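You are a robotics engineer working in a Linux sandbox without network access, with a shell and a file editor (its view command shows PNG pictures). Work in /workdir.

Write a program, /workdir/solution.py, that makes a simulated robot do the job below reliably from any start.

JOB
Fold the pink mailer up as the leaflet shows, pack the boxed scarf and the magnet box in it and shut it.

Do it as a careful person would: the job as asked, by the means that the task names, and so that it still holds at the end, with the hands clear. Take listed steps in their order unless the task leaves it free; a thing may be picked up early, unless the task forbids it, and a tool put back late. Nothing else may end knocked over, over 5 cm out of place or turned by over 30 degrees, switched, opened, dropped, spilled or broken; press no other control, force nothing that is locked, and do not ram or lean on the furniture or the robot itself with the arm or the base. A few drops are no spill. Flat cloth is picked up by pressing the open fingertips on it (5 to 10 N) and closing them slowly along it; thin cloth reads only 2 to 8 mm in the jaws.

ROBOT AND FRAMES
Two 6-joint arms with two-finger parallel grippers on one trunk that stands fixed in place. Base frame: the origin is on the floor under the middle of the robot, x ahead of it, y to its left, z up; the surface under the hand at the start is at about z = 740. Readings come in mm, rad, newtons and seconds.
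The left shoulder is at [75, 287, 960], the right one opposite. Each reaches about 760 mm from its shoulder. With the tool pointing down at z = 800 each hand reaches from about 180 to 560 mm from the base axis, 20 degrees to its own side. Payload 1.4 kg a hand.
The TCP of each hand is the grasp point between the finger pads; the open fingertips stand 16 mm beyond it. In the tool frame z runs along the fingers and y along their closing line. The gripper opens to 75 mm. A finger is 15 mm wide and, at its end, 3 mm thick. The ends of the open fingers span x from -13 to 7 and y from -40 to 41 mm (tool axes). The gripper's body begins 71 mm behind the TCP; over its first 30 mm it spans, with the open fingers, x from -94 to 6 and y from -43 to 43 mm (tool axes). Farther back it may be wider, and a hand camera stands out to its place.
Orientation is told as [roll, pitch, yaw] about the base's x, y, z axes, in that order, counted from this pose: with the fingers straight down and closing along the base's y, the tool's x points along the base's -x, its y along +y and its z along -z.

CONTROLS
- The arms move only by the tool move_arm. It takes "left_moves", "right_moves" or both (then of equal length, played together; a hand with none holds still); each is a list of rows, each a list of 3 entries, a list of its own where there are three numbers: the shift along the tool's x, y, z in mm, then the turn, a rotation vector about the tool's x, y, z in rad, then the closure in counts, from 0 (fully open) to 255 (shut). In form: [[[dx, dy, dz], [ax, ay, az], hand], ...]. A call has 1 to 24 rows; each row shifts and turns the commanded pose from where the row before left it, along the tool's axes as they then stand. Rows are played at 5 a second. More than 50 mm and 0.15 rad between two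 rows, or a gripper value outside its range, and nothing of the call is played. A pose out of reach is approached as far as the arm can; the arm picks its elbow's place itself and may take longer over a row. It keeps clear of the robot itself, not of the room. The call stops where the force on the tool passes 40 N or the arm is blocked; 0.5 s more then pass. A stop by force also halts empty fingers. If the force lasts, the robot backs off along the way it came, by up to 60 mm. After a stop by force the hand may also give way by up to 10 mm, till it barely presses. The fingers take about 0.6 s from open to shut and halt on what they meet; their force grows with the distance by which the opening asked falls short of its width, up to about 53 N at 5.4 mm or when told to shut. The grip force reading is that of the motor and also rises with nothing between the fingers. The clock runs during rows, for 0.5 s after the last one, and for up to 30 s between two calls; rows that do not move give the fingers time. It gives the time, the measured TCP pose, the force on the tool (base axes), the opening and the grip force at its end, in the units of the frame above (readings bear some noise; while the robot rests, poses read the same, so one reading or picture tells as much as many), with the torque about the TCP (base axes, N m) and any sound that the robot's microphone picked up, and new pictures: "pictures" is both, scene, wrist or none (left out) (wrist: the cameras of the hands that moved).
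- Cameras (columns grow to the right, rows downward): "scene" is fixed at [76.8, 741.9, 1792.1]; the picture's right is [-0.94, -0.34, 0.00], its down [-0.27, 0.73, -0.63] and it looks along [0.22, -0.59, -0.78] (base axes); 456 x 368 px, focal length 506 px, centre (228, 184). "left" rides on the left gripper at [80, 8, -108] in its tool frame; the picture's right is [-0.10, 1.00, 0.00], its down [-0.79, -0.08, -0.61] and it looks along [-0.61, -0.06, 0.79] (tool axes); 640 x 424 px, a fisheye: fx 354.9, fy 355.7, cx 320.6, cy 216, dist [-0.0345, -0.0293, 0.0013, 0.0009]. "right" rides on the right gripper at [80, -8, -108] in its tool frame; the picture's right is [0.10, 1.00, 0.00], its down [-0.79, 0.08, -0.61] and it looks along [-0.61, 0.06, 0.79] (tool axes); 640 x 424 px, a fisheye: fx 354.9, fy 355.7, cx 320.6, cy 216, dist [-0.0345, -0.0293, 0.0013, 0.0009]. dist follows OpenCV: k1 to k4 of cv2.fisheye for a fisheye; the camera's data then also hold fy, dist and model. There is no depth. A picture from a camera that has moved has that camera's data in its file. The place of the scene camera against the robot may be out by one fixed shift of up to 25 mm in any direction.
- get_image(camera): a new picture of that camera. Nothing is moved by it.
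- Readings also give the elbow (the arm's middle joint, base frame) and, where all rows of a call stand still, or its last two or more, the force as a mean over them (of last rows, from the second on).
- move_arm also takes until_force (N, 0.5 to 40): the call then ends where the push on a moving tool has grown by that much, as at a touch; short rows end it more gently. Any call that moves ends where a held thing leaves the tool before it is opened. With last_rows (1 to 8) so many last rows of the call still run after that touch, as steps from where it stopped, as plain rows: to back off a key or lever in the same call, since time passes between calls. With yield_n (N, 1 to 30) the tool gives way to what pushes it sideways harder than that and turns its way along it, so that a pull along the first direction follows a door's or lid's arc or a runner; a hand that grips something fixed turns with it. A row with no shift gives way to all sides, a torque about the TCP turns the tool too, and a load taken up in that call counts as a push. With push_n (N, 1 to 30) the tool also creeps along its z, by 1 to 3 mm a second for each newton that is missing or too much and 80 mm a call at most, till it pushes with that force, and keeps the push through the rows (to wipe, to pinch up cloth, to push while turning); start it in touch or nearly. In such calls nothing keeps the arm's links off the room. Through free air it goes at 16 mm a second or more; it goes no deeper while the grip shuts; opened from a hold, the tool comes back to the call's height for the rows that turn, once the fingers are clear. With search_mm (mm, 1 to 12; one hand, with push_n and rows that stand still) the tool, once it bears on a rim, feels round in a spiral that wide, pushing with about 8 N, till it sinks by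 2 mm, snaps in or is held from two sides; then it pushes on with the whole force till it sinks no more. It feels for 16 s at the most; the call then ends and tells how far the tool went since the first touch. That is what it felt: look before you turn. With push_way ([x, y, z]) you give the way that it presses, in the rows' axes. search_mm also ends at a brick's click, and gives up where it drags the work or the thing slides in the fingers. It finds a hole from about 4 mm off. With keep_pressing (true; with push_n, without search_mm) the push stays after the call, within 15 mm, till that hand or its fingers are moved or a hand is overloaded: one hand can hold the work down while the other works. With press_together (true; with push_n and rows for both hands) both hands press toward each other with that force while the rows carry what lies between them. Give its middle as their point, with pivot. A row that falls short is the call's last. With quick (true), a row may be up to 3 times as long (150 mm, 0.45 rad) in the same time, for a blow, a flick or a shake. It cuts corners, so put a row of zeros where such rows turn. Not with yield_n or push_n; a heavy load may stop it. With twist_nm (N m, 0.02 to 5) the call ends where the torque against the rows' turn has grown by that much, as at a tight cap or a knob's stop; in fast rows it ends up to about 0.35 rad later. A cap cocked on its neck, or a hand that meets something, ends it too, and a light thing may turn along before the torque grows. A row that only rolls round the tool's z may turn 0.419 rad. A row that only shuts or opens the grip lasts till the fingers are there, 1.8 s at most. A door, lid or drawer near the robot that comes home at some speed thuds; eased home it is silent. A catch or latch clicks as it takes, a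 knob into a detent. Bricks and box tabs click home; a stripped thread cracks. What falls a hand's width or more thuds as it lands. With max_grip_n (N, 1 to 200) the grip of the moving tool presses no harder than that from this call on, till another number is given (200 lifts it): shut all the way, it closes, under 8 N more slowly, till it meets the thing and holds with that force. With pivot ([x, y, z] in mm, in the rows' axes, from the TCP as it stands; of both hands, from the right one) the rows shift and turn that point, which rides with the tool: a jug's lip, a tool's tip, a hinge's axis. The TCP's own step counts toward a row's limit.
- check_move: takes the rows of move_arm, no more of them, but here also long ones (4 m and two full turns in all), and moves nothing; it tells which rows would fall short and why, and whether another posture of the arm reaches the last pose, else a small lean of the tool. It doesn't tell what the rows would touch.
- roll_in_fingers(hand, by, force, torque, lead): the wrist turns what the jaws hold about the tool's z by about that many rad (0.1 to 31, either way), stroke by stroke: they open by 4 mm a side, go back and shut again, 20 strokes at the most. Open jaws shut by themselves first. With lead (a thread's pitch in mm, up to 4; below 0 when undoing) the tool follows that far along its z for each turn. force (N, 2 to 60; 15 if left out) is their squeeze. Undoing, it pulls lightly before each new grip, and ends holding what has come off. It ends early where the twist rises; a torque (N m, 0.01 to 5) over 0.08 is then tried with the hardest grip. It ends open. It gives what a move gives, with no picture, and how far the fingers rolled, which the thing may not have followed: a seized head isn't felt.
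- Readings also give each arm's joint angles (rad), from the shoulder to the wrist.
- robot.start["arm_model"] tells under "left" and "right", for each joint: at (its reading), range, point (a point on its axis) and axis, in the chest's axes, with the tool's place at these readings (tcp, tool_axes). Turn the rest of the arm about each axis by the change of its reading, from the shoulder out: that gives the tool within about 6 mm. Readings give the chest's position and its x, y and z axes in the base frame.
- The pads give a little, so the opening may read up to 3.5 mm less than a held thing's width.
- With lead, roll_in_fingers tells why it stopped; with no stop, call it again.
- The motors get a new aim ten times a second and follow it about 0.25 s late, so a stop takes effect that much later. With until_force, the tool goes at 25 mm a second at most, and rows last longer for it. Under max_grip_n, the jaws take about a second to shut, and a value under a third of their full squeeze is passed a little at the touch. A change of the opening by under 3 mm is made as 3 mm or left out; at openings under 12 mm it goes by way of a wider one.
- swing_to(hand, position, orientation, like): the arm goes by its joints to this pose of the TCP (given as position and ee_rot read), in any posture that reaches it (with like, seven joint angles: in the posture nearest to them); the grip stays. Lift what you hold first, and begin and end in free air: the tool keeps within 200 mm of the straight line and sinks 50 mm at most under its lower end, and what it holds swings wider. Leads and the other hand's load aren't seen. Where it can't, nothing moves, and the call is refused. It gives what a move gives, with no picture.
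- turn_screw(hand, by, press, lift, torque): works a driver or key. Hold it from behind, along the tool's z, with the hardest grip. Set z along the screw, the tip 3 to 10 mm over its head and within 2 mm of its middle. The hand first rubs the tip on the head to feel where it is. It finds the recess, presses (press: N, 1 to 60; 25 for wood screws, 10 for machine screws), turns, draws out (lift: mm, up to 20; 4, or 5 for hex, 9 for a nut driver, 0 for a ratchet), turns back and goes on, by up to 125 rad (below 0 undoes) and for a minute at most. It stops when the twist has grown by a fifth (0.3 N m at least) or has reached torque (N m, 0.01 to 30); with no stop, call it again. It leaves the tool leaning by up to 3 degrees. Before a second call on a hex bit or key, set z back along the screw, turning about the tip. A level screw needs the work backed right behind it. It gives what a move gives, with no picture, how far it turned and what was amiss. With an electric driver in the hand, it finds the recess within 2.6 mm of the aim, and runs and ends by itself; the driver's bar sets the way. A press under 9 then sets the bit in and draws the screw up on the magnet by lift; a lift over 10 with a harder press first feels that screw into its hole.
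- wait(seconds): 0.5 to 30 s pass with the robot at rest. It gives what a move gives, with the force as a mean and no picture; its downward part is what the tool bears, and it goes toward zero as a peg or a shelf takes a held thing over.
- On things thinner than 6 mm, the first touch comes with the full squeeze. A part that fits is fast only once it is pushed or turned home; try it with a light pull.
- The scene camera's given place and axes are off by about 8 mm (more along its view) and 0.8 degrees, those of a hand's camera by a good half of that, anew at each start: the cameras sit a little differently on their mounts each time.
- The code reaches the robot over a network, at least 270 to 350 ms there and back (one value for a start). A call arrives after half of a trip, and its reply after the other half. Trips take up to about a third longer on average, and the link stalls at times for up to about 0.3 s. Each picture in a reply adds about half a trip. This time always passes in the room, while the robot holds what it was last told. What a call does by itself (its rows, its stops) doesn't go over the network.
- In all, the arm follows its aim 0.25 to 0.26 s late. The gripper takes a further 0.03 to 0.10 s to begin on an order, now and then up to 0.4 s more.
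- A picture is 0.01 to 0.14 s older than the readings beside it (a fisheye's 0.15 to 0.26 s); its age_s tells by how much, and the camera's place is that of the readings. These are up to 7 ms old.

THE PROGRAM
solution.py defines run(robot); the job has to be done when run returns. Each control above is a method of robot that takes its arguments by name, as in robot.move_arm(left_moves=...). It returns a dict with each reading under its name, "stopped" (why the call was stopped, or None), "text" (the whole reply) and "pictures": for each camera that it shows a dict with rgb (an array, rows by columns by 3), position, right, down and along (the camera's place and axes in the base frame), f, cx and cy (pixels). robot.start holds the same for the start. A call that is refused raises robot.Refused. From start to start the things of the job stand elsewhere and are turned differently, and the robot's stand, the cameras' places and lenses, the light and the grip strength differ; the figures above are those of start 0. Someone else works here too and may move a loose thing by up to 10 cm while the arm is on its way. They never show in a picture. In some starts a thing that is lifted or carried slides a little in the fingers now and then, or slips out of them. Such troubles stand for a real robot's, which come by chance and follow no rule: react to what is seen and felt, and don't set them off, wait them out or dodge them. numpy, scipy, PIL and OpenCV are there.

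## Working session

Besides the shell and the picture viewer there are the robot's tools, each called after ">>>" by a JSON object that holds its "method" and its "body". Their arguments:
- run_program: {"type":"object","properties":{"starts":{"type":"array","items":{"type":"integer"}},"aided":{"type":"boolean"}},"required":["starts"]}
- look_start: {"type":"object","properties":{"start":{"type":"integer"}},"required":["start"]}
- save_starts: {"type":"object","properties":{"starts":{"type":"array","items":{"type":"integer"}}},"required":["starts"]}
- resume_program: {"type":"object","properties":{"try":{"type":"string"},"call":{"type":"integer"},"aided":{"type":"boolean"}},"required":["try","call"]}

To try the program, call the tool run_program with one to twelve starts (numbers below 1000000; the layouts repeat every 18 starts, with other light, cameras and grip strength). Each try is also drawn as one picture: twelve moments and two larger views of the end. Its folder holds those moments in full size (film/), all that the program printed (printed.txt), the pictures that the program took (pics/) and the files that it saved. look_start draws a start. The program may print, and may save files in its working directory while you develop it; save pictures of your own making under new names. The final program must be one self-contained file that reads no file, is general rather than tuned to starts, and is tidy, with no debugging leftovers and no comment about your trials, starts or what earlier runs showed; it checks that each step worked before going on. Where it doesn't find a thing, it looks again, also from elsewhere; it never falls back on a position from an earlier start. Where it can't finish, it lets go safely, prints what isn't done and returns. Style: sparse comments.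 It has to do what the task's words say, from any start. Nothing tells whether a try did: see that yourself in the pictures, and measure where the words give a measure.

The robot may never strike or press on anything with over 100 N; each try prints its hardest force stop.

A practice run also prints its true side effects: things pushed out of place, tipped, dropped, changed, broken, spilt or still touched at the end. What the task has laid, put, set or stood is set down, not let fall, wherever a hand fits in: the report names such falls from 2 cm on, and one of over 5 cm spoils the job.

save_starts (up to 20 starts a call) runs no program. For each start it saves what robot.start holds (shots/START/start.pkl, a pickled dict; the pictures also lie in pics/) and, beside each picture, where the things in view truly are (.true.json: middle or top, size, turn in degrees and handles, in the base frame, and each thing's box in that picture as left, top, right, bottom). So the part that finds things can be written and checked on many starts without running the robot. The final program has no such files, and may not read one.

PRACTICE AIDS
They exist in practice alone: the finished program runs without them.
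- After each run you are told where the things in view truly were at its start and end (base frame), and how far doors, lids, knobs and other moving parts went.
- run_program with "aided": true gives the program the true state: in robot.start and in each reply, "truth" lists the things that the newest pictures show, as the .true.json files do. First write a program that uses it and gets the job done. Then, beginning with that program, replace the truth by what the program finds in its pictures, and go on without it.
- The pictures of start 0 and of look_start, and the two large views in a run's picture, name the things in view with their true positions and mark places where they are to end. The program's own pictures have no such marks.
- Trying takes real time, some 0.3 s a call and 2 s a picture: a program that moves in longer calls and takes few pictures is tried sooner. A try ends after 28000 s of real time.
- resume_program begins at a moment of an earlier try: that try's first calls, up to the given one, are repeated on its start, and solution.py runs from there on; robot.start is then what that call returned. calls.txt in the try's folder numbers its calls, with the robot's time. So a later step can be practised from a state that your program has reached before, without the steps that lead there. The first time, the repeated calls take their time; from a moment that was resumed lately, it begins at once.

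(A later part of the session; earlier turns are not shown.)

```bash
cd /workdir; sed -n 1,420p dev/job.py
```

```text
def span(a, b, step):
    return np.linspace(a, b, 1 + max(1, math.ceil(abs(b - a) / step)))


def along(table, t):
    """The columns of a table of rows, interpolated at t on its first column."""
    table = np.array(table, float)
    return [np.interp(t, table[:, 0], column) for column in table.T[1:]]


def wall_axes(end, wall, ear=0):
    """Up a wall (end: -1 front, 1 back), out along its ear, and the ear's inward normal."""
    (c, s), (C, S) = cs(wall), cs(ear)
    inward, side = vec(-end * s, 0, c), vec(0, 1, 0)
    return vec(end * c, 0, s), C * side + S * inward, C * inward - S * side


def ear_point(end, wall, ear, up, out, off=0):
    u, d, n = wall_axes(end, wall, ear)
    return vec(WALL_X * end, EAR_Y, CARD / 2) + up * u + out * d - off * n


def ear_pinch(end, table, wall, camera_up=False, opening=0):
    """The tool on an ear; the table's rows are wall angle, ear angle, slant of the fingers, up and out."""
    ear, slant, up, out = along(table, wall)
    u, d, _ = wall_axes(end, wall, ear)
    c, s = cs(slant)
    return tool(ear_point(end, wall, ear, up, out), -(c * d + s * u), (c * u - s * d) * (1 if camera_up else -1),
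                TIP + [0, max(0, opening / 2 - 2), 0])


BACK_ARC = [(0, 42, -5, 38, 23), (20, 42, 10, 38, 23), (58, 38, 28, 38, 24), (80, 15, 29, 39, 24),
            (100, -15, 29, 39, 24), (130, -24, 29, 39, 24), (158, -35, 29, 39, 24)]
FRONT_LIFT = [(0, 42, 0, 38, 16), (30, 42, 18, 39, 16), (70, 28, 42, 41, 16), (95, 12, 46, 42, 16)]
FRONT_ARC = [(50, 20, 32, 38, 14), (70, 15, 32, 38, 14), (95, -10, 32, 38, 14), (130, -22, 32, 38, 14),
             (165, -38, 32, 37, 14)]
EAR_LIFT = [(6, 0), (14, 1), (24, 5), (32, 9.5), (38, 15)]
SIDE_LIFT = [(6, 0), (14, 0), (34, -2), (48, 2), (58, 8), (70, 16), (82, 27)]
# ear angle, then the tool's ahead, inward and camera bearing
SWEEP = {-1: [(-25, 25, 34, 247), (20, 25, 27, 245), (60, 20, 26, 243), (100, 10, 26, 240), (150, -11, 28, 249)],
         1: [(-50, -2, 28, 208), (20, -2, 30, 232), (50, 13, 36, 240), (100, 25, 42, 243), (150, 35, 44, 246)]}
# the inner fingertip's x, y and z, the tool's ahead and inward lean and the opening
RAISE = [(-13, 199, 7, 27, 38, 0), (-13, 192, 20, 27, 38, 0), (-13, 181, 41, 27, 38, 0), (-13, 163, 63, 27, 38, 14),
         (-13, 141, 79, 27, 36, 40), (-13, 119, 89, 27, 34, 64), (-13, 96, 94, 27, 32, 64), (-13, 76, 91, 27, 32, 64)]
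ROLL = [(-13, 62, 83, 27, 32, 64), (-13, 53, 71, 27, 30, 64), (-13, 50, 57, 27, 24, 62), (-13, 53, 44, 27, 16, 54),
        (-13, 60, 32, 27, 12, 42), (-9, 62, 21, 30, 6, 36), (-6, 65, 13, 31, 0, 30)]
REROLL = [(-13, 100, 94, 27, 32, 75), (-13, 60, 84, 27, 32, 75), (-13, 30, 78, 27, 32, 75), (-13, 35, 60, 27, 25, 64),
          (-13, 42, 44, 27, 16, 54), (-13, 54, 32, 27, 12, 42), *ROLL[-2:]]
PINCH = [(-6, 70, 15, 31, 0, 22), (-6, 74, 19, 31, 0, 17), (-6, 77.5, 24, 31, 0, 13)]
WALL, EAR = {-1: 'front', 1: 'back'}, {-1: 'fear', 1: 'bear'}
# angles of the lid and its tuck flap
AIMING, TUCKING = [(36, 92), (36, 117), (48, 116)], [(58, 115), (69, 106)]
LOWER = [(2, -25, 83), (-18, -10, 80), (-32, 0, 70)]
SEARCH = [((-30, 400, 220), 15, 5, 130), ((50, 400, 220), 10, 10, 90), ((30, 330, 230), 6, 0, 180),
          ((-95, 300, 220), 15, 5, 180), ((-30, 470, 200), 15, -5, 130), ((-20, 230, 170), 15, 5, 110)]
ITEMS = {'boxed scarf': (120, 54, 18), 'magnet box': (72, 46, 16)}


def astride(x, y, z, ahead=27, inward=0, opening=0):
    return pose((x, y, z), ahead, inward, 180, TIP - [0, opening / 2, 0])


def flap(name, back, lid, angle):
    """A flap of the lid as a frame: origin on its crease, x along the lid, y outward, z into the box."""
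    F = fold({'back': back, 'lid': lid, name: angle})[name]
    origin = {'wingL': (115.3, WING_Y), 'tuck': (219.7, 0), 'lid': (115.3, 0)}[name]
    return F @ frame(p=[*origin, CARD / 2])


def flap_pinch(F, x, y, slant):
    c, s = cs(slant)
    return F @ tool((x, y, 0), vec(-c, -s, 0), vec(-s, c, 0))


def corners(size, grow=0):
    return vec(*[(x, y, z) for x in (-.5, .5) for y in (-.5, .5) for z in (-1, 0)]) * (vec(*size) + grow) + UP * grow / 2


def lid_at(*pairs):
    return [dict(lid=lid, tuck=tuck) for lid, tuck in pairs]


def forked(point, side):
    return pose(point, 12, 27, 90, TIP + [0, side, 0])


def carrying(x, y, z):
    return pose((x, y, z), 4, 12, 90)


class Job(Rig):
    def __init__(self, robot):
        super().__init__(robot)
        self.lead = self.left
        self.carrier = {}
        self.gripped = None

    def survey(self):
        self.locate()
        self.calibrate()
        self.square(nearer_only=True)
        self.lead = self.right if self.mailer[1, 3] > 5 else self.left

    def calibrate(self):
        over = pose((-30, 110, 110), 10, 15, 180)
        shots = {arm: [] for arm in self.arms}
        for opening in (75, 0):
            self.go({arm: [over] for arm in self.arms}, opening=opening, still=4)
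            for arm in self.arms:
                shots[arm].append((self.picture(arm), arm.opening))
        for arm in self.arms:
            arm.lens = find_lens(arm.s, shots[arm])
        for arm in self.arms:
            self.see(arm)

    def park(self, *arms):
        self.go({arm: [pose((-50, 220, 130), 10, 20, 150)] for arm in arms}, still=1)
        for arm in arms:
            arm.resync()

    def inspect(self, arm, *mishaps):
        """Look at the whole mailer from above one side; failing that, from elsewhere and for any fold."""
        for k, (point, camera) in enumerate((((0, 190, 120), 170), ((-40, 210, 170), 160), ((-70, 150, 190), 185))):
            if k == 2:
                self.locate()
            arm.go(pose(point, 5, 30, camera), still=1)
            arm.resync()
            if self.look(arm, *mishaps):
                return
            self.doubt(20)
        raise Trouble('the mailer is not to be seen')

    def doubt(self, degrees):
        self.spread, self.drift = {c: max(spread, degrees) for c, spread in self.spread.items()}, 40

    def take_stock(self):
        for arm in (self.lead, self.lead.other):
            self.inspect(arm)
            self.park(arm)

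    def withdraw(self):
        """Set down what is carried, let go and bring both hands clear."""
        for arm in self.arms:
            if arm.load:
                for _ in range(2):
                    arm.press(4, rows=20)
            arm.load = []
            arm.set_grip(arm.opening + 16, rows=3, max_grip_n=200)
        for arm in sorted(self.arms, key=lambda arm: -arm.tip()[2]):
            if arm.tip()[2] < 100:
                arm.rise(12)
            back = shifted(arm.aim, -arm.aim[:3, 2] * np.clip(110 - arm.tip()[2], 20, 90))
            self.play({arm: [(T, arm.grip) for T in between(arm.aim, back, 15)]})
            self.park(arm)

    def hold(self, arm, x, y, ahead, inward, camera, force=20, short=0):
        """Press the floor down; short keeps the wrist in front of the upright lid on the way there."""
        def at(z, short=0):
            return pose((x - short, y, z), ahead, inward, camera)
        arm.go(shifted(at(105, short), (-15, 40, 0)), at(80, short), at(20, short), at(20), opening=0, still=2)
        self.see(arm)
        arm.settle(at(9), tries=1, near=2)
        for less in (0, 3, 6):
            arm.press(5, rows=4)
            if arm.press(force - less, rows=6, keep_pressing=True):
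                return
        raise Trouble('the mailer could not be held down')

    def unhold(self, arm):
        arm.rise(20)
        T = arm.pose()
        arm.go(shifted(T, (-10, 10, 70)), shifted(T, (-25, 90, 95)))
        self.park(arm)

    def pry(self, arm, x, edge, lift, ahead, preload, opening, **expected):
        """Lift a flap off the table by the friction of one finger pad on its cut edge; lift has rows of up, inward."""
        def at(gap, z):
            return pose((x, edge + gap, z), ahead, 7, 188, vec(7, opening / 2, 14.5))
        arm.go(at(25, 85), at(16, 60), at(14, 20), opening=opening, still=2)
        self.see(arm)
        arm.settle(at(8, 10), near=2)
        arm.go(at(7, 3), step=5)
        arm.press(7, rows=7)
        self.note(arm, 'down', False)
        arm.press(3, by=(0, apply(at(-preload, 0), TIP)[1] - arm.tip()[1], 0), rows=6)
        self.note(arm, 'preloaded', False)
        inward, top = self.mailer[:3, 1] * -arm.s, lift[-1][0]
        path = [shifted(arm.aim, inward * along(lift, up)[0] + UP * up) for up in span(6, top, 3.5)]
        self.play({arm: [(T, arm.grip) for T in path + path[-1:]]})
        self.note(arm, 'pried')
        arm.sag = np.zeros(6)
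        arm.go(at(14, top + 2), still=1)
        arm.level(0)
        arm.expect(**expected)
        self.look(arm)

    def pry_ear(self, arm, end):
        for preload in (15, 21, 27, 21):
            if arm.angle(EAR[end]) > 10:
                return
            self.pry(arm, end * 80, 134.5, EAR_LIFT, 18 if end > 0 else 5, preload, 75, **{EAR[end]: (12, 9)})
        if arm.angle(EAR[end]) < 10:
            raise Trouble('an ear would not lift off the table')

    def scoop_ear(self, arm, end, at):
        """Pinch an ear of a wall that lies flat, one finger sliding in under it."""
        self.pry_ear(arm, end)
        T = at(0, 36)
        arm.go(shifted(T, (0, 62, 40)), opening=36)
        arm.settle(shifted(T, (0, 45, -3)), 1)
        self.look(arm)
        low = UP * (4 - apply(T, TIP + [0, 16, 0])[2])
        arm.settle(shifted(T, low + (0, 36, 0)), 1)
        arm.go(shifted(T, low + (0, 12, 0)), shifted(T, (0, -2, -1)), step=8, still=1)
        arm.go(*[at(0, o) for o in (29, 22, 15, 8)], opening=(29, 22, 15, 8), still=1)
        arm.set_grip(0, rows=4, max_grip_n=25)
        self.note(arm, 'grip')

    def pinch_ear(self, arm, T):
        arm.go(shifted(T, -T[:3, 2] * 70), opening=34)
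        arm.settle(shifted(T, -T[:3, 2] * 45), 1)
        self.look(arm)
        arm.go(T, step=10, still=1)
        arm.set_grip(0, rows=4, max_grip_n=200)
        self.note(arm, 'grip')

    def turn(self, arm, at, *stops):
        """Carry the pinched ear round through these wall angles; False as soon as the fingers are empty."""
        for a, b in zip(stops, stops[1:]):
            if arm.opening > 1:
                arm.go(*[at(t) for t in span(a, b, 4)[1:]], still=1)
                self.note(arm, f'turn {b}', False)
        return arm.opening > 1

    def let_go(self, arm, end, wall, ear):
        """wall, ear: the angles that they should spring back to."""
        held, T, self.drift = arm.opening > 1, arm.pose(), 15
        arm.set_grip(26, max_grip_n=200)
        arm.go(shifted(T, -T[:3, 2] * 50 + (0, 10, 5)), still=1)
        arm.expect(**{WALL[end]: (wall, 10) if held else (40, 25), EAR[end]: (ear, 10 if held else 20)})
        self.look(arm)
        arm.go(shifted(T, -T[:3, 2] * 70 + (-15, 35, 20)))

    def push_blank(self, end, x):
        """Both hands push on the side panels' edges at this end till the mailer's middle is at x, square."""
        def at(gap, z):
            return pose((end * (49.7 + gap), 186, z), 0, 33, 90)
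        self.go({arm: [shifted(at(12, 70), (0, 25, 0)), at(12, 16)] for arm in self.arms}, opening=0, still=2)
        for arm in self.arms:
            self.look(arm)
            arm.settle(at(12, 5), tries=1, near=2)
        goal = frame(p=[x, self.mailer[1, 3], TABLE])
        way = {arm: goal @ arm.own(at(1.5, 0)) for arm in self.arms}
        self.press({arm: np.zeros(3) for arm in self.arms}, 2, rows=4)
        for gain in (1, 1.2):
            by = {arm: (apply(way[arm], TIP) - apply(arm.in_base(), TIP)) * [gain, 0, 0] for arm in self.arms}
            self.press(by, 2, rows=3 + int(max(abs(b[0]) for b in by.values()) / 8))
        self.press({arm: vec(end * 16, 0, 0) for arm in self.arms}, 1, rows=3)
        self.mailer = goal
        for arm in self.arms:
            arm.rise(15)
        self.go({arm: [shifted(at(15, 70), (0, 25, 0))] for arm in self.arms}, still=1)
        for arm in self.arms:
            self.look(arm)

    def square(self, slack=12, nearer_only=False):
        x, yaw = self.mailer[0, 3], math.degrees(math.asin(self.mailer[1, 0]))
        ahead = 186 * abs(cs(yaw)[1])
        if x > WORK_X + slack or abs(yaw) > slack / 2.4:
            self.push_blank(1, min(WORK_X, x - ahead))
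        if self.mailer[0, 3] < WORK_X - slack and not nearer_only:
            self.push_blank(-1, WORK_X)

    def back_wall(self):
        """Fold the wall far past upright and keep it there a while, so that it stays up."""
        def at(wall, opening=0):
            tilt, yaw = along([(60, 0, 0), (80, 2, 0), (105, 2, 0), (125, 0, 4), (155, 0, 12)], wall)
            return frame(rz(yaw) @ rx(tilt), UP * 1.5 * tilt) @ ear_pinch(1, BACK_ARC, wall, False, opening)
        arm = self.lead
        for _ in range(4):
            self.park(arm)
            self.hold(arm.other, -8, 42, 18, 20, 90)
            start = self.angles['back'] if self.angles['back'] > 20 else 0
            if start:
                self.pinch_ear(arm, at(start))
            else:
                self.scoop_ear(arm, 1, at)
            if self.turn(arm, at, start, max(start, 40), max(start, 65)):
                arm.set_grip(0, max_grip_n=200)
            held = self.turn(arm, at, max(start, 65), 92)
            self.unhold(arm.other)
            if held:
                self.mailer = frame(p=[WORK_X, self.mailer[1, 3], TABLE])
                arm.go(at(100), step=10)
            if self.turn(arm, at, 100, 140, 162):
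                self.robot.wait(seconds=10)
            self.turn(arm, at, 162, 97)
            arm.expect(wing=(-10, 12), tuck=(5, 12), front=(2, 5))
            arm.other.expect(bear=(-15, 10))
            self.let_go(arm, 1, 89, -10)
            self.park(*self.arms)
            self.square()
            if self.angles['back'] > 68:
                return
        raise Trouble('the back wall would not stay up')

    def front_wall(self):
        """Lift the wall with one grip on its ear, then fold it far past upright with another."""
        def lifting(wall, opening=0):
            return ear_pinch(-1, FRONT_LIFT, wall, True, opening)

        def over(wall):
            return ear_pinch(-1, FRONT_ARC, wall)
        arm = self.lead
        self.hold(arm.other, 14, 52, 5, 25, 76, short=58)
        for _ in range(6):
            if self.angles['front'] < 22:
                self.scoop_ear(arm, -1, lifting)
                self.turn(arm, lifting, 0, 60, 96, 65)
                self.let_go(arm, -1, 40, 15)
            else:
                start = max(self.angles['front'], 50)
                arm.go(pose((-90, 170, 110), 10, 35, 150))
                self.pinch_ear(arm, over(start))
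                if self.turn(arm, over, start, 120, 157):
                    self.robot.wait(seconds=10)
                self.turn(arm, over, 157, 97)
                arm.other.expect(fear=(-20, 10))
                self.let_go(arm, -1, 89, -10)
            if self.angles['front'] > 72:
                self.park(arm)
                return self.unhold(arm.other)
        raise Trouble('the front wall would not stay up')

    def hold_floor(self, arm):
        self.hold(arm, -14, 51, 9, 23, 91)

    def sweep_ear(self, arm, end, last, again):
        """Wipe an ear round with the shut fingers, rising so that it does not dig in, and check half way there."""
        def at(angle):
            wall = self.angles[WALL[end]]
            lean = np.interp(angle, (0, 35, 70, 100, 160), (wall, max(wall, 84), halfway, halfway, halfway - 7))
            up = np.interp(angle, (10, 70), ups) + 1.5 * end
            return pose(ear_point(end, lean, angle, up, out, 4.5), *along(SWEEP[end], angle))
        if arm.angle(EAR[end]) > 40:
            ups, out = [min(20.5 + 2.5 * again, 27.5)] * 2, 32
        else:
            ups, out = (14 if again else 17, 20.5), 32 - 5 * (again % 2)
        first, halfway = min(arm.angle(EAR[end]), 20) - 30, min(self.angles[WALL[end]] + 7, 86)
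        wide = shifted(at(first), (end * 8, 42, 8))
        arm.go(pose((end * 25, 190, 110), 5, 28, 240), shifted(wide, (0, 20, 55)), wide, opening=0, still=2)
        self.look(arm)
        arm.settle(shifted(at(first), (end * 6, 26, 0)), tries=1, near=3)
        arm.go(*[at(t) for t in span(first, 70, 10)], step=12, still=2)
        arm.expect(**{EAR[end]: (max(arm.angle(EAR[end]), 70), 10), WALL[end]: (halfway, 6)})
        if self.look(arm, {EAR[end]: 25}):
            halfway = min(self.angles[WALL[end]], 86)
        caught = arm.angle(EAR[end]) > 42
        last = last if caught else 70
        arm.go(*[at(t) for t in span(70, last, 10)], step=12, still=1)
        if last > 150:
            arm.settle(at(last), near=2.5)
            self.robot.wait(seconds=4)
        self.note(arm, 'swept')
        arm.go(*[at(a) for a in span(last, 60, 14)[1:]])
        arm.go(shifted(at(60), (0, 45, 30)), shifted(at(60), (-10 * end, 65, 75)))
        arm.expect(**{EAR[end]: (70 if caught else 20, 27), WALL[end]: (halfway - 7, 10)})

    def nudge(self, arm, end, again):
        """Push a wall upright from outside, the back one by the lid's wing."""
        def at(angle):
            if end < 0:
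                return pose(ear_point(-1, angle, 0, 42, -12, 4.5), 22, 25, 245)
            F = fold({**self.angles, 'back': angle, 'wingL': arm.angle('wing')})
            return pose(apply(F['wingL'], [176, 113, -3]), -3, 42, 95)
        wall = min(self.angles[WALL[end]], 80)
        first = wall - 10 if end > 0 else wall - 22
        behind = shifted(at(first), ((end > 0) * (14 + 7 * again), 0, 0))
        arm.go(pose((0, 200, 140), 5, 30, 170), shifted(behind, (0, 55, 35)), behind, opening=0, still=1)
        arm.go(*[at(a) for a in span(first, 97, 6)], step=10, still=1 + 20 * again)
        self.note(arm, 'nudged', False)
        last = min(wall, 68)
        arm.go(*[at(a) for a in span(97, last, 6)], shifted(at(last), (0, 55, 35)), step=15)
        arm.expect(**{WALL[end]: (min(wall + 14, 87), 9)})

    def fold_ears(self, arm, square=85, upright=False):
        """Get one side's ears in at right angles and, if asked, the front and back walls upright again."""
        swept, nudged = [], []
        for tries in range(16):
            self.inspect(arm)
            ears = [end for end in EAR if arm.angle(EAR[end]) < square - swept.count(end)]
            if ears:
                walls = [end for end in ears[:1] if self.angles[WALL[end]] < 76 - tries / 2]
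            elif upright and not arm.other.latched:
                walls = [end for end in WALL if end not in nudged or self.angles[WALL[end]] < 84 - tries / 2]
            else:
                walls = [end for end in WALL if upright and self.angles[WALL[end]] < 79]
            walls = [end for end in walls if nudged.count(end) < 2]
            if walls:
                self.nudge(arm, walls[0], nudged.count(walls[0]))
                nudged.append(walls[0])
            elif not ears:
                return
            elif swept.count(ears[0]) > 2 and arm.angle(EAR[ears[0]]) < 40:
                break
            else:
                end = ears[0]
                lightly = arm.angle(EAR[end]) > 60 and end not in swept
                self.sweep_ear(arm, end, 135 if lightly else 160, swept.count(end))
                swept, nudged = swept + [end], [other for other in nudged if other != end]
        raise Trouble('the ears would not stay folded in')

    def first_ears(self):
        self.square(slack=14)
        self.hold_floor(self.lead.other)
        self.fold_ears(self.lead)
        self.park(self.lead)
        self.unhold(self.lead.other)
```

```bash
cd /workdir; sed -n 421,940p dev/job.py
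```

```text
    def first_side(self):
        if all(arm.angle('outer') + arm.angle('top') + arm.angle('inner') < 6 for arm in self.arms):
            self.square(slack=24)
        self.hold_floor(self.lead)
        self.fold_side(self.lead.other)
        self.unhold(self.lead)
        self.lead.expect(fear=(82, 14))

    def second_side(self):
        self.hold_wall(self.lead.other)
        self.fold_side(self.lead)
        self.lean_lid(self.lead)
        self.leave_wall(self.lead.other)
        self.take_stock()

    def lift_side(self, arm):
        for preload in (21, 25, 21, 29, 25, 18, 29, 25, 0):
            if 2 * arm.angle('outer') + arm.angle('top') + arm.angle('inner') > 6:
                return
            if preload:
                self.pry(arm, -6, 214.7, SIDE_LIFT, 22, preload, 56, outer=(0, 2), top=(9, 7), inner=(0, 2))
        raise Trouble('a side would not lift off the table')

    def follow(self, arm, rows, step=10):
        arm.go(*[astride(*row) for row in rows], opening=[row[-1] for row in rows], step=step, still=1)
        self.note(arm, 'roll', False)

    def raise_side(self, arm):
        """One finger slides under the side and pushes it up against the ears."""
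        for square in (85, 89, 91, 91):
            self.fold_ears(arm, square, upright=True)
            self.lift_side(arm)
            arm.go(astride(-13, 238, 60, 27, 25), astride(-13, 232, 16, 27, 38), opening=0, still=2)
            self.look(arm)
            arm.settle(astride(-13, 224, 7, 27, 38), 1)
            self.follow(arm, RAISE)
            arm.expect(outer=(85, 7), top=(33, 9), inner=(6, 4))
            self.look(arm, dict(outer=55, top=65), dict(outer=16, top=75), dict(outer=0, top=10))
            if arm.angle('outer') > 68:
                return
            arm.go(shifted(arm.pose(), (-10, 35, 55)), step=15)
            arm.expect(outer=(arm.angle('outer') * .4, 12), top=(arm.angle('top') * .5, 14), inner=(2, 4))
        raise Trouble('a side wall would not rise')

    def fold_side(self, arm):
        """Roll the inner wall over the ears, start its tabs in their slots and press them home from the ridge."""
        for tries in range(6):
            if arm.latched:
                return
            if arm.angle('inner') < 35:
                self.raise_side(arm)
                self.follow(arm, ROLL)
            else:
                if tries != 1 and not arm.other.latched:
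                    self.true_walls(arm)
                self.follow(arm, REROLL)
            self.start_tabs(arm)
            arm.expect(outer=(90, 1), top=(78, 4), inner=(102, 4), fear=(90, 1), bear=(90, 1))
            self.over_ridge(arm, -28, 82, 17, 5, 2, dict(outer=52, top=45, inner=68))
            if arm.angle('outer') > 75:
                for force in (5, 11, 17, 22):
                    arm.press(force, rows=5 if force < 9 else 3)
                    self.note(arm, f'ridge {force}', False)
                arm.rise(18)
            if self.heard.count('click') > 1:
                arm.latched, self.heard = True, ''
                arm.expect(top=(86, 3), inner=(94, 3), front=(89, 2), back=(89, 2))
        if not arm.latched:
            raise Trouble('a side wall did not latch')

    def true_walls(self, arm):
        """A leaning front or back wall holds its ear in the inner wall's way."""
        self.spread.update(front=8, back=8)
        for end in WALL:
            self.inspect(arm)
            self.nudge(arm, end, 1)
        self.inspect(arm)

    def start_tabs(self, arm):
        """A light pinch brings the tabs over their slots, and sliding down the wall draws them in."""
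        self.follow(arm, PINCH, 2)
        arm.set_grip(0, rows=5, max_grip_n=16)
        self.note(arm, 'pinched', False)
        if 6 < arm.opening < 12:
            self.mailer = self.mailer @ frame(p=(0, arm.s * (arm.tip()[1] - 84.7), 0))
            for force in (12, 20, 26):
                if 'click' not in self.heard and arm.tip()[2] > 7:
                    arm.press(force, rows=5)
                    self.note(arm, f'slid {force}', False)
        self.leave_wall(arm)
        self.drift = 8

    def over_ridge(self, arm, x, y, ahead, inward, opening, *mishaps):
        def at(z):
            return pose((x, y, z), ahead, inward, 180)
        arm.go(at(82), opening=opening, still=2)
        self.look(arm, *mishaps)
        arm.settle(at(72))

    def take_wall(self, arm, z, x=-12, ahead=27):
        def at(z):
            return astride(x, 84.7, z, ahead)
        for _ in range(3):
            arm.go(at(84), opening=34, still=2)
            self.look(arm)
            arm.settle(at(76), 1)
            arm.go(at(z), step=15, still=1)
            arm.set_grip(0, rows=4, max_grip_n=200)
            self.note(arm, 'wall held')
            if 6 < arm.opening < 14:
                return
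            self.leave_wall(arm)
        raise Trouble('a side wall could not be gripped')

    def hold_wall(self, arm):
        """Hold the box down by a finished side wall."""
        self.take_wall(arm, 32)
        for force in (6, 12):
            arm.press(force, rows=3)
        arm.press(17, rows=3, keep_pressing=True)
        self.note(arm, 'holding', False)

    def leave_wall(self, arm):
        arm.set_grip(28, rows=3, max_grip_n=200)
        arm.rise(24)
        T = arm.pose()
        arm.go(shifted(T, (-8, 0, 80 - apply(T, TIP)[2])), step=15, still=1)

    def lean_lid(self, arm):
        """Bend the lid back, to make room for the wrists over the box."""
        def at(lid):
            return pose(apply(flap('lid', 86, 0, lid), (80, 58, 3)), 46, 12, 170)
        arm.go(*[at(a) for a in span(25, -44, 6)], opening=0, step=12, still=3)
        self.note(arm, 'lid leant')
        arm.go(at(-15), at(20), astride(-12, 85, 90, 31))
        arm.expect(lid=(-17, 9), back=(86, 3))

    def find(self, arm, name, around, reach, hidden_ends=0):
        """The top of an item within reach of a point of the base frame, or None."""
        view = self.picture(arm)
        hidden = gripper_mask(view, arm.lens, arm.opening)
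        U, edges = spot(view, arm.in_base() @ arm.lens, hidden, ITEMS[name], around, reach)
        edges = edges[hidden_ends:]
        shows = edges.mean() + edges[0] > .45 or (len(edges) == 4 and edges[0] > -.1 and edges[1] > .35)
        return U if shows and abs(U[2, 3] - around[2]) < 12 + reach / 20 else None

    def search(self, name):
        for arm in self.arms if name == 'boxed scarf' else self.arms[::-1]:
            for point, ahead, inward, camera in SEARCH:
                arm.go(pose(point, ahead, inward, camera), opening=75, still=2)
                U = self.find(arm, name, apply(self.mailer, (50, 330 * arm.s, ITEMS[name][2])), 230)
                if U is not None:
                    return U
            self.park(arm)
        raise Trouble(f'the {name} is nowhere to be seen')

    def over_item(self, arm, name, U, up, out=0):
        """The tool across an item whose top is at U, its fingertips so far above the item's bottom."""
        V = arm.own(inv(self.mailer) @ U)
        bearing = (math.degrees(math.atan2(V[1, 0], V[0, 0])) - 35) % 180 + 35
        return frame(rz(bearing - 90), V[:3, 3]) @ carrying(0, out, up - ITEMS[name][2])

    def holds(self, arm, name):
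        return abs(arm.opening - ITEMS[name][1]) < 5

    def grasp(self, arm, name, U, opening, lift):
        arm.settle(self.over_item(arm, name, U, 30), 1, opening=opening)
        arm.go(self.over_item(arm, name, U, 4), step=9, still=2)
        arm.set_grip(0, rows=4, max_grip_n=30)
        self.note(arm, 'gripped')
        if self.holds(arm, name):
            self.gripped = self.picture(arm)
            arm.go(self.over_item(arm, name, U, 4 + lift), step=10, still=1)
        if self.holds(arm, name):
            self.carrier[name] = arm
            self.mind_load(arm, name)
            return True
        arm.set_grip(opening, max_grip_n=200)
        arm.rise(70)
        return False

    def mind_load(self, arm, name):
        """See how the item sits in the fingers; False if it is gone or has slid too far to be placed."""
        if not self.holds(arm, name):
            return False
        length, width, height = ITEMS[name]
        view, top = self.picture(arm), inv(pose((0, 0, 4 - height), 0, 12, 90))
        move = slippage(self.gripped, view, arm.lens, gripper_mask(view, arm.lens, arm.opening), top, ITEMS[name])
        arm.load = [apply(top @ move, corners((width, length + 5, height), 5))]
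        arm.slip = top @ move @ inv(top)
        self.note(arm, f'load {move[:3, 3]} {move[2, 1]:.2f}', False)
        return abs(move[1, 3]) < 26 and abs(move[2, 1]) < .2

    def pick(self, name):
        """Take an item off the table, following it if it is moved; gives the arm, or None."""
        U = self.search(name)
        arm = self.left if apply(inv(self.mailer), U[:3, 3])[1] > 0 else self.right
        for up, out in ((105, 25), (44, 0), (44, 0), (44, 0), (44, 0)):
            arm.settle(self.over_item(arm, name, U, up, out), 1, near=4, opening=75)
            before, U = U, self.find(arm, name, vec(*U[:2, 3], TABLE + ITEMS[name][2]), 130)
            if U is None:
                arm.rise(70)
                return None
            if not out and np.linalg.norm(U[:2, 3] - before[:2, 3]) < 9:
                break
        return arm if self.grasp(arm, name, U, 75, 16) else None

    def carry(self, arm, name):
        """Bring the item over the box; False if it does not stay in the fingers well enough."""
        arm.go(shifted(arm.pose(), (0, max(215 - arm.tip()[1], 0), 0)), carrying(4, 215, 22), carrying(4, 200, 92), still=1)
        if not self.mind_load(arm, name):
            return False
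        arm.go(*[carrying(4, y, 92) @ inv(arm.slip) for y in (190, 0)], still=2)
        if not self.mind_load(arm, name):
            return False
        if not self.look(arm):
            self.inspect(arm.other)
            self.park(arm.other)
        arm.settle(carrying(4, 0, 84) @ inv(arm.slip), 1)
        return True

    def lower(self, arm, name, level):
        """Lower the item into the box; whether it came to bear on this level."""
        T = carrying(4, 0, level + 10) @ inv(arm.slip)
        arm.go(T, step=14, still=1)
        arm.press(4, rows=5)
        self.note(arm, 'down')
        return self.holds(arm, name) and arm.tip()[2] < apply(T, TIP)[2] + 4

    def put_back(self, arm, name):
        """Set the item down beside the box, to be taken afresh."""
        x, y, _ = arm.tip()
        if y < 170:
            arm.rise(12)
            arm.go(carrying(x, y, 120), carrying(4, 215, 120), step=20)
        arm.go(carrying(4, 235, 50), step=20, still=1)
        for _ in range(2):
            arm.press(7, rows=10)
        self.note(arm, 'put back')
        del self.carrier[name]

    def release(self, arm, name):
        arm.set_grip(ITEMS[name][1] + 7, rows=3, max_grip_n=200)
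        arm.load = []
        arm.rise(12)
        arm.go(shifted(arm.pose(), (0, 0, max(90 - arm.tip()[2], 0))), step=15)

    def find_inside(self, arm, name, level):
        arm.go(carrying(0, -5, 108), opening=75, still=2)
        self.look(arm)
        length, _, height = ITEMS[name]
        return self.find(arm, name, apply(self.mailer, (4, 0, level + height)), 50, hidden_ends=int(length > 100))

    def lies_clear(self, name, U, slack):
        """Whether the item leaves room for the lid's wings and its tuck flap."""
        return (abs(apply(inv(self.mailer) @ U, corners(ITEMS[name]))[:, :2] - (4, 0)) < vec(39, 66.5) + slack).all()

    def pack(self, name, level):
        landed = False
        for tries in range(7):
            arm = self.carrier.get(name)
            U = self.find_inside(arm, name, level) if arm else None
            done = landed if U is None else self.lies_clear(name, U, tries)
            if arm and (done or U is None):
                arm.go(carrying(0, 150, 110))
                self.park(arm)
            if done:
                return
            if U is None:
                arm = self.pick(name)
            elif not self.grasp(arm, name, U, ITEMS[name][1] + 14, 7):
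                arm = None
            landed = bool(arm) and (U is not None or self.carry(arm, name)) and self.lower(arm, name, level)
            if arm:
                if not landed and self.holds(arm, name):
                    self.put_back(arm, name)
                self.release(arm, name)
        raise Trouble(f'the {name} could not be packed')

    def pack_scarf(self):
        x, y = self.mailer[:2, 3]
        if abs(y) > 62 or x > LID_X + 22 or abs(self.mailer[1, 0]) > .14:
            arm = self.slide(np.clip(y, -50, 50))
            self.leave_wall(arm)
            self.inspect(arm)
            self.park(arm)
        self.pack('boxed scarf', CARD)

    def pack_magnets(self):
        self.pack('magnet box', CARD + ITEMS['boxed scarf'][2])

    def slide(self, y):
        """Slide the box by one wall to where both hands reach it and let it settle flat; gives the arm that holds it."""
        arm = self.left if self.mailer[1, 3] > 0 else self.right
        here, self.mailer = self.mailer, frame(p=[LID_X, y, TABLE])
        self.park(arm.other)
        path, self.mailer = between(here, self.mailer, 70), here
        self.steady(arm)
        for self.mailer in path:
            arm.go(astride(-32, 85, 46, 37), step=12)
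        arm.settle(astride(-32, 85, 46, 37), 1)
        arm.set_grip(18, rows=4)
        arm.set_grip(0, rows=4)
        self.note(arm, 'slid', False)
        self.drift = 15
        return arm

    def steady(self, arm):
        """Grip a side wall at its front end, clear of the lid's wing."""
        arm.go(astride(-45, 135, 105, 33))
        self.take_wall(arm, 46, -32, 37)

    def start_wing(self, arm):
        """Pinch the wing and give it a first fold, bringing the lid upright on the way."""
        def at(lid, wing):
            return flap_pinch(flap('wingL', 89, lid, wing), 62, 30, 48)

        def first(share=0, away=0):
            now, upright = vec(self.angles['lid'], arm.angle('wing')), vec(-4, max(arm.angle('wing'), 0))
            R = at(-4, max(arm.angle('wing'), -5))[:3, :3]
            return frame(R, at(*now + share * (upright - now))[:3, 3] - R[:, 2] * away)
        arm.go(first(0, 75), first(0, 50), opening=50, still=2)
        self.look(arm)
        arm.go(first(), step=12, still=1)
        arm.go(*[first(t) for t in np.linspace(0, 1, 9)], opening=np.linspace(24, 0, 9), still=2, max_grip_n=25)
        self.note(arm, 'clamped')
        arm.go(*[at(-4, wing) for wing in span(max(arm.angle('wing'), 0), 80, 6)], still=1)
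        self.note(arm, 'wing')
        arm.go(*[at(-4, wing) for wing in span(80, 42, 8)], still=1)
        T = at(-4, 42)
        arm.set_grip(30, max_grip_n=200)
        arm.go(shifted(T, -T[:3, 2] * 55), step=15, still=1)
        arm.expect(wing=(40, 12), lid=(-3, 7))
        self.look(arm, dict(wing=0))

    def crease_wing(self, arm, last):
        """Swing the wing in with the near finger and squeeze it flat against the lid, which the far finger backs."""
        def at(wing, away=0):
            c, s = cs(wing)
            opening = 32 * s + np.interp(wing, (100, 170), (14, 2))
            inward = np.interp(wing, (45, 90, 170), (0, 8, 2))
            T = tool((68, WING_Y + 32 * c - inward + away, 32 * s + 1), vec(-cs(56)[0], -cs(56)[1], 0), vec(-1, 1, 0),
                     TIP - [0, opening / 2, 0])
            return flap('lid', 89, 0, self.angles['lid']) @ T, opening

        def swing(*wings, **how):
            poses, openings = zip(*map(at, wings))
            arm.go(*poses, opening=openings, **how)
        first = min(arm.angle('wing'), 80)
        arm.go(at(first, 65)[0], at(first, 40)[0], opening=at(first)[1], still=2)
        self.look(arm)
        arm.settle(at(first, 22)[0], 1)
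        swing(*span(first, 100, 8), step=10, still=1)
        self.note(arm, 'creased 100')
        swing(*span(100, last, 8), step=10, still=2)
        self.note(arm, 'creased 170')
        self.robot.wait(seconds=4)
        swing(*span(last, 122, 12))
        arm.go(at(90, 22)[0], at(90, 60)[0], opening=at(90)[1], step=12, still=1)
        arm.expect(wing=(92, 12), lid=(self.angles['lid'], 6))
        self.inspect(arm, dict(wing=first))

    def fold_wing(self, arm):
        self.inspect(arm)
        for last in (163, 168, 170, 170, 170):
            if arm.angle('wing') < 28:
                self.start_wing(arm)
            if 28 <= arm.angle('wing') < 87:
                self.crease_wing(arm, last)
        if arm.angle('wing') < 87:
            raise Trouble('a wing of the lid would not stay folded')

    def fold_flaps(self):
        self.lead = arm = self.slide(0)
        self.fold_wing(arm.other)
        self.steady(arm.other)
        self.leave_wall(arm)
        self.fold_wing(arm)
        self.fold_tuck(arm)
        self.park(arm)
        self.leave_wall(arm.other)

    def fold_tuck(self, arm):
        """Pinch the tuck flap and give it a light fold: it has to stay springy to hold the lid shut."""
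        def at(lid, tuck):
            return flap_pinch(flap('tuck', 89, lid, tuck), 28, 44, 52)
        for _ in range(4):
            if self.angles['tuck'] > 38:
                return
            T = at(self.angles['lid'], self.angles['tuck'])
            arm.go(shifted(T, -T[:3, 2] * 55), opening=50, still=2)
            self.look(arm)
            lid, first = self.angles['lid'], self.angles['tuck']
            arm.go(at(lid, first), step=12, still=1)
            arm.set_grip(0, rows=4, max_grip_n=200)
            self.note(arm, 'tuck held', False)
            arm.go(*[at(np.interp(t, (first + 20, 95), (lid, -14)), t) for t in span(first, 95, 6)], still=2)
            self.note(arm, 'tuck')
            arm.go(*[at(np.interp(t, (50, 95), (0, -14)), t) for t in span(95, 50, 6)], still=1)
            T = at(0, 50)
            arm.set_grip(36)
            arm.go(shifted(T, -T[:3, 2] * 55), step=15, still=1)
            arm.expect(tuck=(48, 12), lid=(-3, 7))
            self.look(arm, dict(tuck=5))
        raise Trouble('the tuck flap would not fold')

    def hold_ridge(self, arm):
        """Press the box down by the outer edge of a side wall, where the lid and its wing pass clear."""
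        arm.go(pose((-18, 150, 100), 16, 24, 180), opening=6)
        self.over_ridge(arm, -8, 89, 16, 24, 6)
        for force in (5, 11, 17):
            arm.press(force, rows=5 if force < 9 else 3)
        arm.press(22, rows=4, keep_pressing=True)
        self.note(arm, 'ridge')

    def leave_ridge(self, arm):
        arm.rise(20)
        arm.go(shifted(arm.pose(), (-15, 50, 25)))
        self.park(arm)

    def tuck_in(self, arm):
        """The near finger folds the tuck flap in above the front wall while the far one brings the lid down."""
        def fork(lid, tuck, off):
            """The pose and the opening that put one fingertip on the flap and the other on the lid."""
            P = apply(flap('tuck', 89, lid, tuck), (np.interp(lid, (15, 36, 56, 69), (33, 41, 40, 27)), -32, -1.5))
            L = flap('lid', 89, 0, lid)
            opening = np.clip((apply(inv(L), P)[2] + 1.5) / -(L[:3, 2] @ forked(P, 0)[:3, 1]), 30, 72)
            return forked(P + off, -opening / 2), opening

        def bring(*path):
            for A, B in zip(path, path[1:]):
                poses, openings = zip(*[fork(*k, off) for k in np.linspace(A, B, 6)])
                arm.go(*poses, opening=openings, step=6)
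                if B[0] > 30:
                    arm.settle(poses[-1], 2, near=2)
                self.note(arm, f'fork {B[0]:.0f} {B[1]:.0f} off {arm.tip() - apply(poses[-1], TIP)}', B[0] > 50)
        T, opening = fork(self.angles['lid'], self.angles['tuck'], 25 * UP)
        arm.go(shifted(T, (0, 130, 25)), shifted(T, (0, 50, 0)), opening=opening, still=2)
        self.look(arm)
        lid, first, off = self.angles['lid'], self.angles['tuck'], np.zeros(3)
        arm.go(T)
        arm.settle(fork(lid, first, 7 * UP)[0], 1)
        bring((lid, first), *[(lid + 14, max(first, 76))] * int(lid < 18), AIMING[0])
        for _ in range(3):
            bring(*AIMING)
            arm.expect(lid=(53, 7), tuck=(114, 10))
            self.drift, mailer = 8, self.mailer
            self.look(arm.other, *lid_at((43, 126), (30, 128), (46, 100), (64, 90), (-3, 70)), margin=5)
            self.mailer, lid, tuck = mailer, self.angles['lid'], self.angles['tuck']
            if lid < 15:
                break
            if tuck > 106:
                bring(AIMING[-1], *TUCKING)
                return True
            bring(AIMING[-1], AIMING[0])
            off = np.minimum(off + vec((116 - tuck) / 2, 0, max(lid - 54, 0) / 2), (15, 0, 10))
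        arm.go(shifted(arm.pose(), (-35, 0, 25)), shifted(arm.pose(), (-35, 150, 45)))
        return False

    def press_lid(self, arm, force):
        """The far finger takes the lid the rest of the way down and keeps it there a while."""
        arm.go(*[forked(point, 32) for point in LOWER], opening=64, step=6, still=1)
        self.note(arm, 'lowered')
        arm.press(force, rows=8)
        self.note(arm, 'home')
        self.robot.wait(seconds=10)
        arm.rise(20)
        arm.go(forked((-40, 20, 125), 32), forked((-40, 70, 140), 32), still=1)

    def shut(self):
        arm = self.lead
        for force in (10, 14, 14, 18, 18):
            self.hold_ridge(arm.other)
            ajar = self.angles['lid'] > 62
            if ajar:
                arm.go(forked((2, 70, 140), 32), forked((2, -25, 115), 32), opening=64)
            if ajar or self.tuck_in(arm):
                self.press_lid(arm, force)
            self.park(arm)
            self.leave_ridge(arm.other)
            self.robot.wait(seconds=5)
            arm.expect(lid=(86, 8), tuck=(90, 8), back=(89, 3), front=(89, 3))
            self.inspect(arm, *lid_at((72, 95), (52, 50), (20, 65), (-5, 62)))
            self.park(arm)
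            if self.angles['lid'] > 82:
                return
        raise Trouble('the lid would not stay shut')

    def steps(self):
        return {'find the mailer': self.survey,
                'raise the back wall': self.back_wall,
                'raise the front wall': self.front_wall,
                'fold the ears in': self.first_ears,
                'roll up one side': self.first_side,
                'roll up the other side': self.second_side,
                'pack the boxed scarf': self.pack_scarf,
                'pack the magnet box': self.pack_magnets,
                'fold the wings and the tuck flap': self.fold_flaps,
                'shut the lid': self.shut}

    def attempt(self, name, step):
        """Do a step; after trouble let go, look at things afresh and begin it again."""
        mishaps = (Trouble, self.robot.Refused, ValueError, cv2.error)
        offsets = [arm.offset for arm in self.arms]
        for again in range(3):
            try:
                if again:
                    self.left.offset, self.right.offset = offsets
                    self.doubt(10)
                    self.take_stock()
                step()
                return True
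            except mishaps as trouble:
                print(f'Trying to {name}: {trouble}')
            try:
                self.withdraw()
            except mishaps as trouble:
                print(f'Bringing the hands clear: {trouble}')
        return False
```

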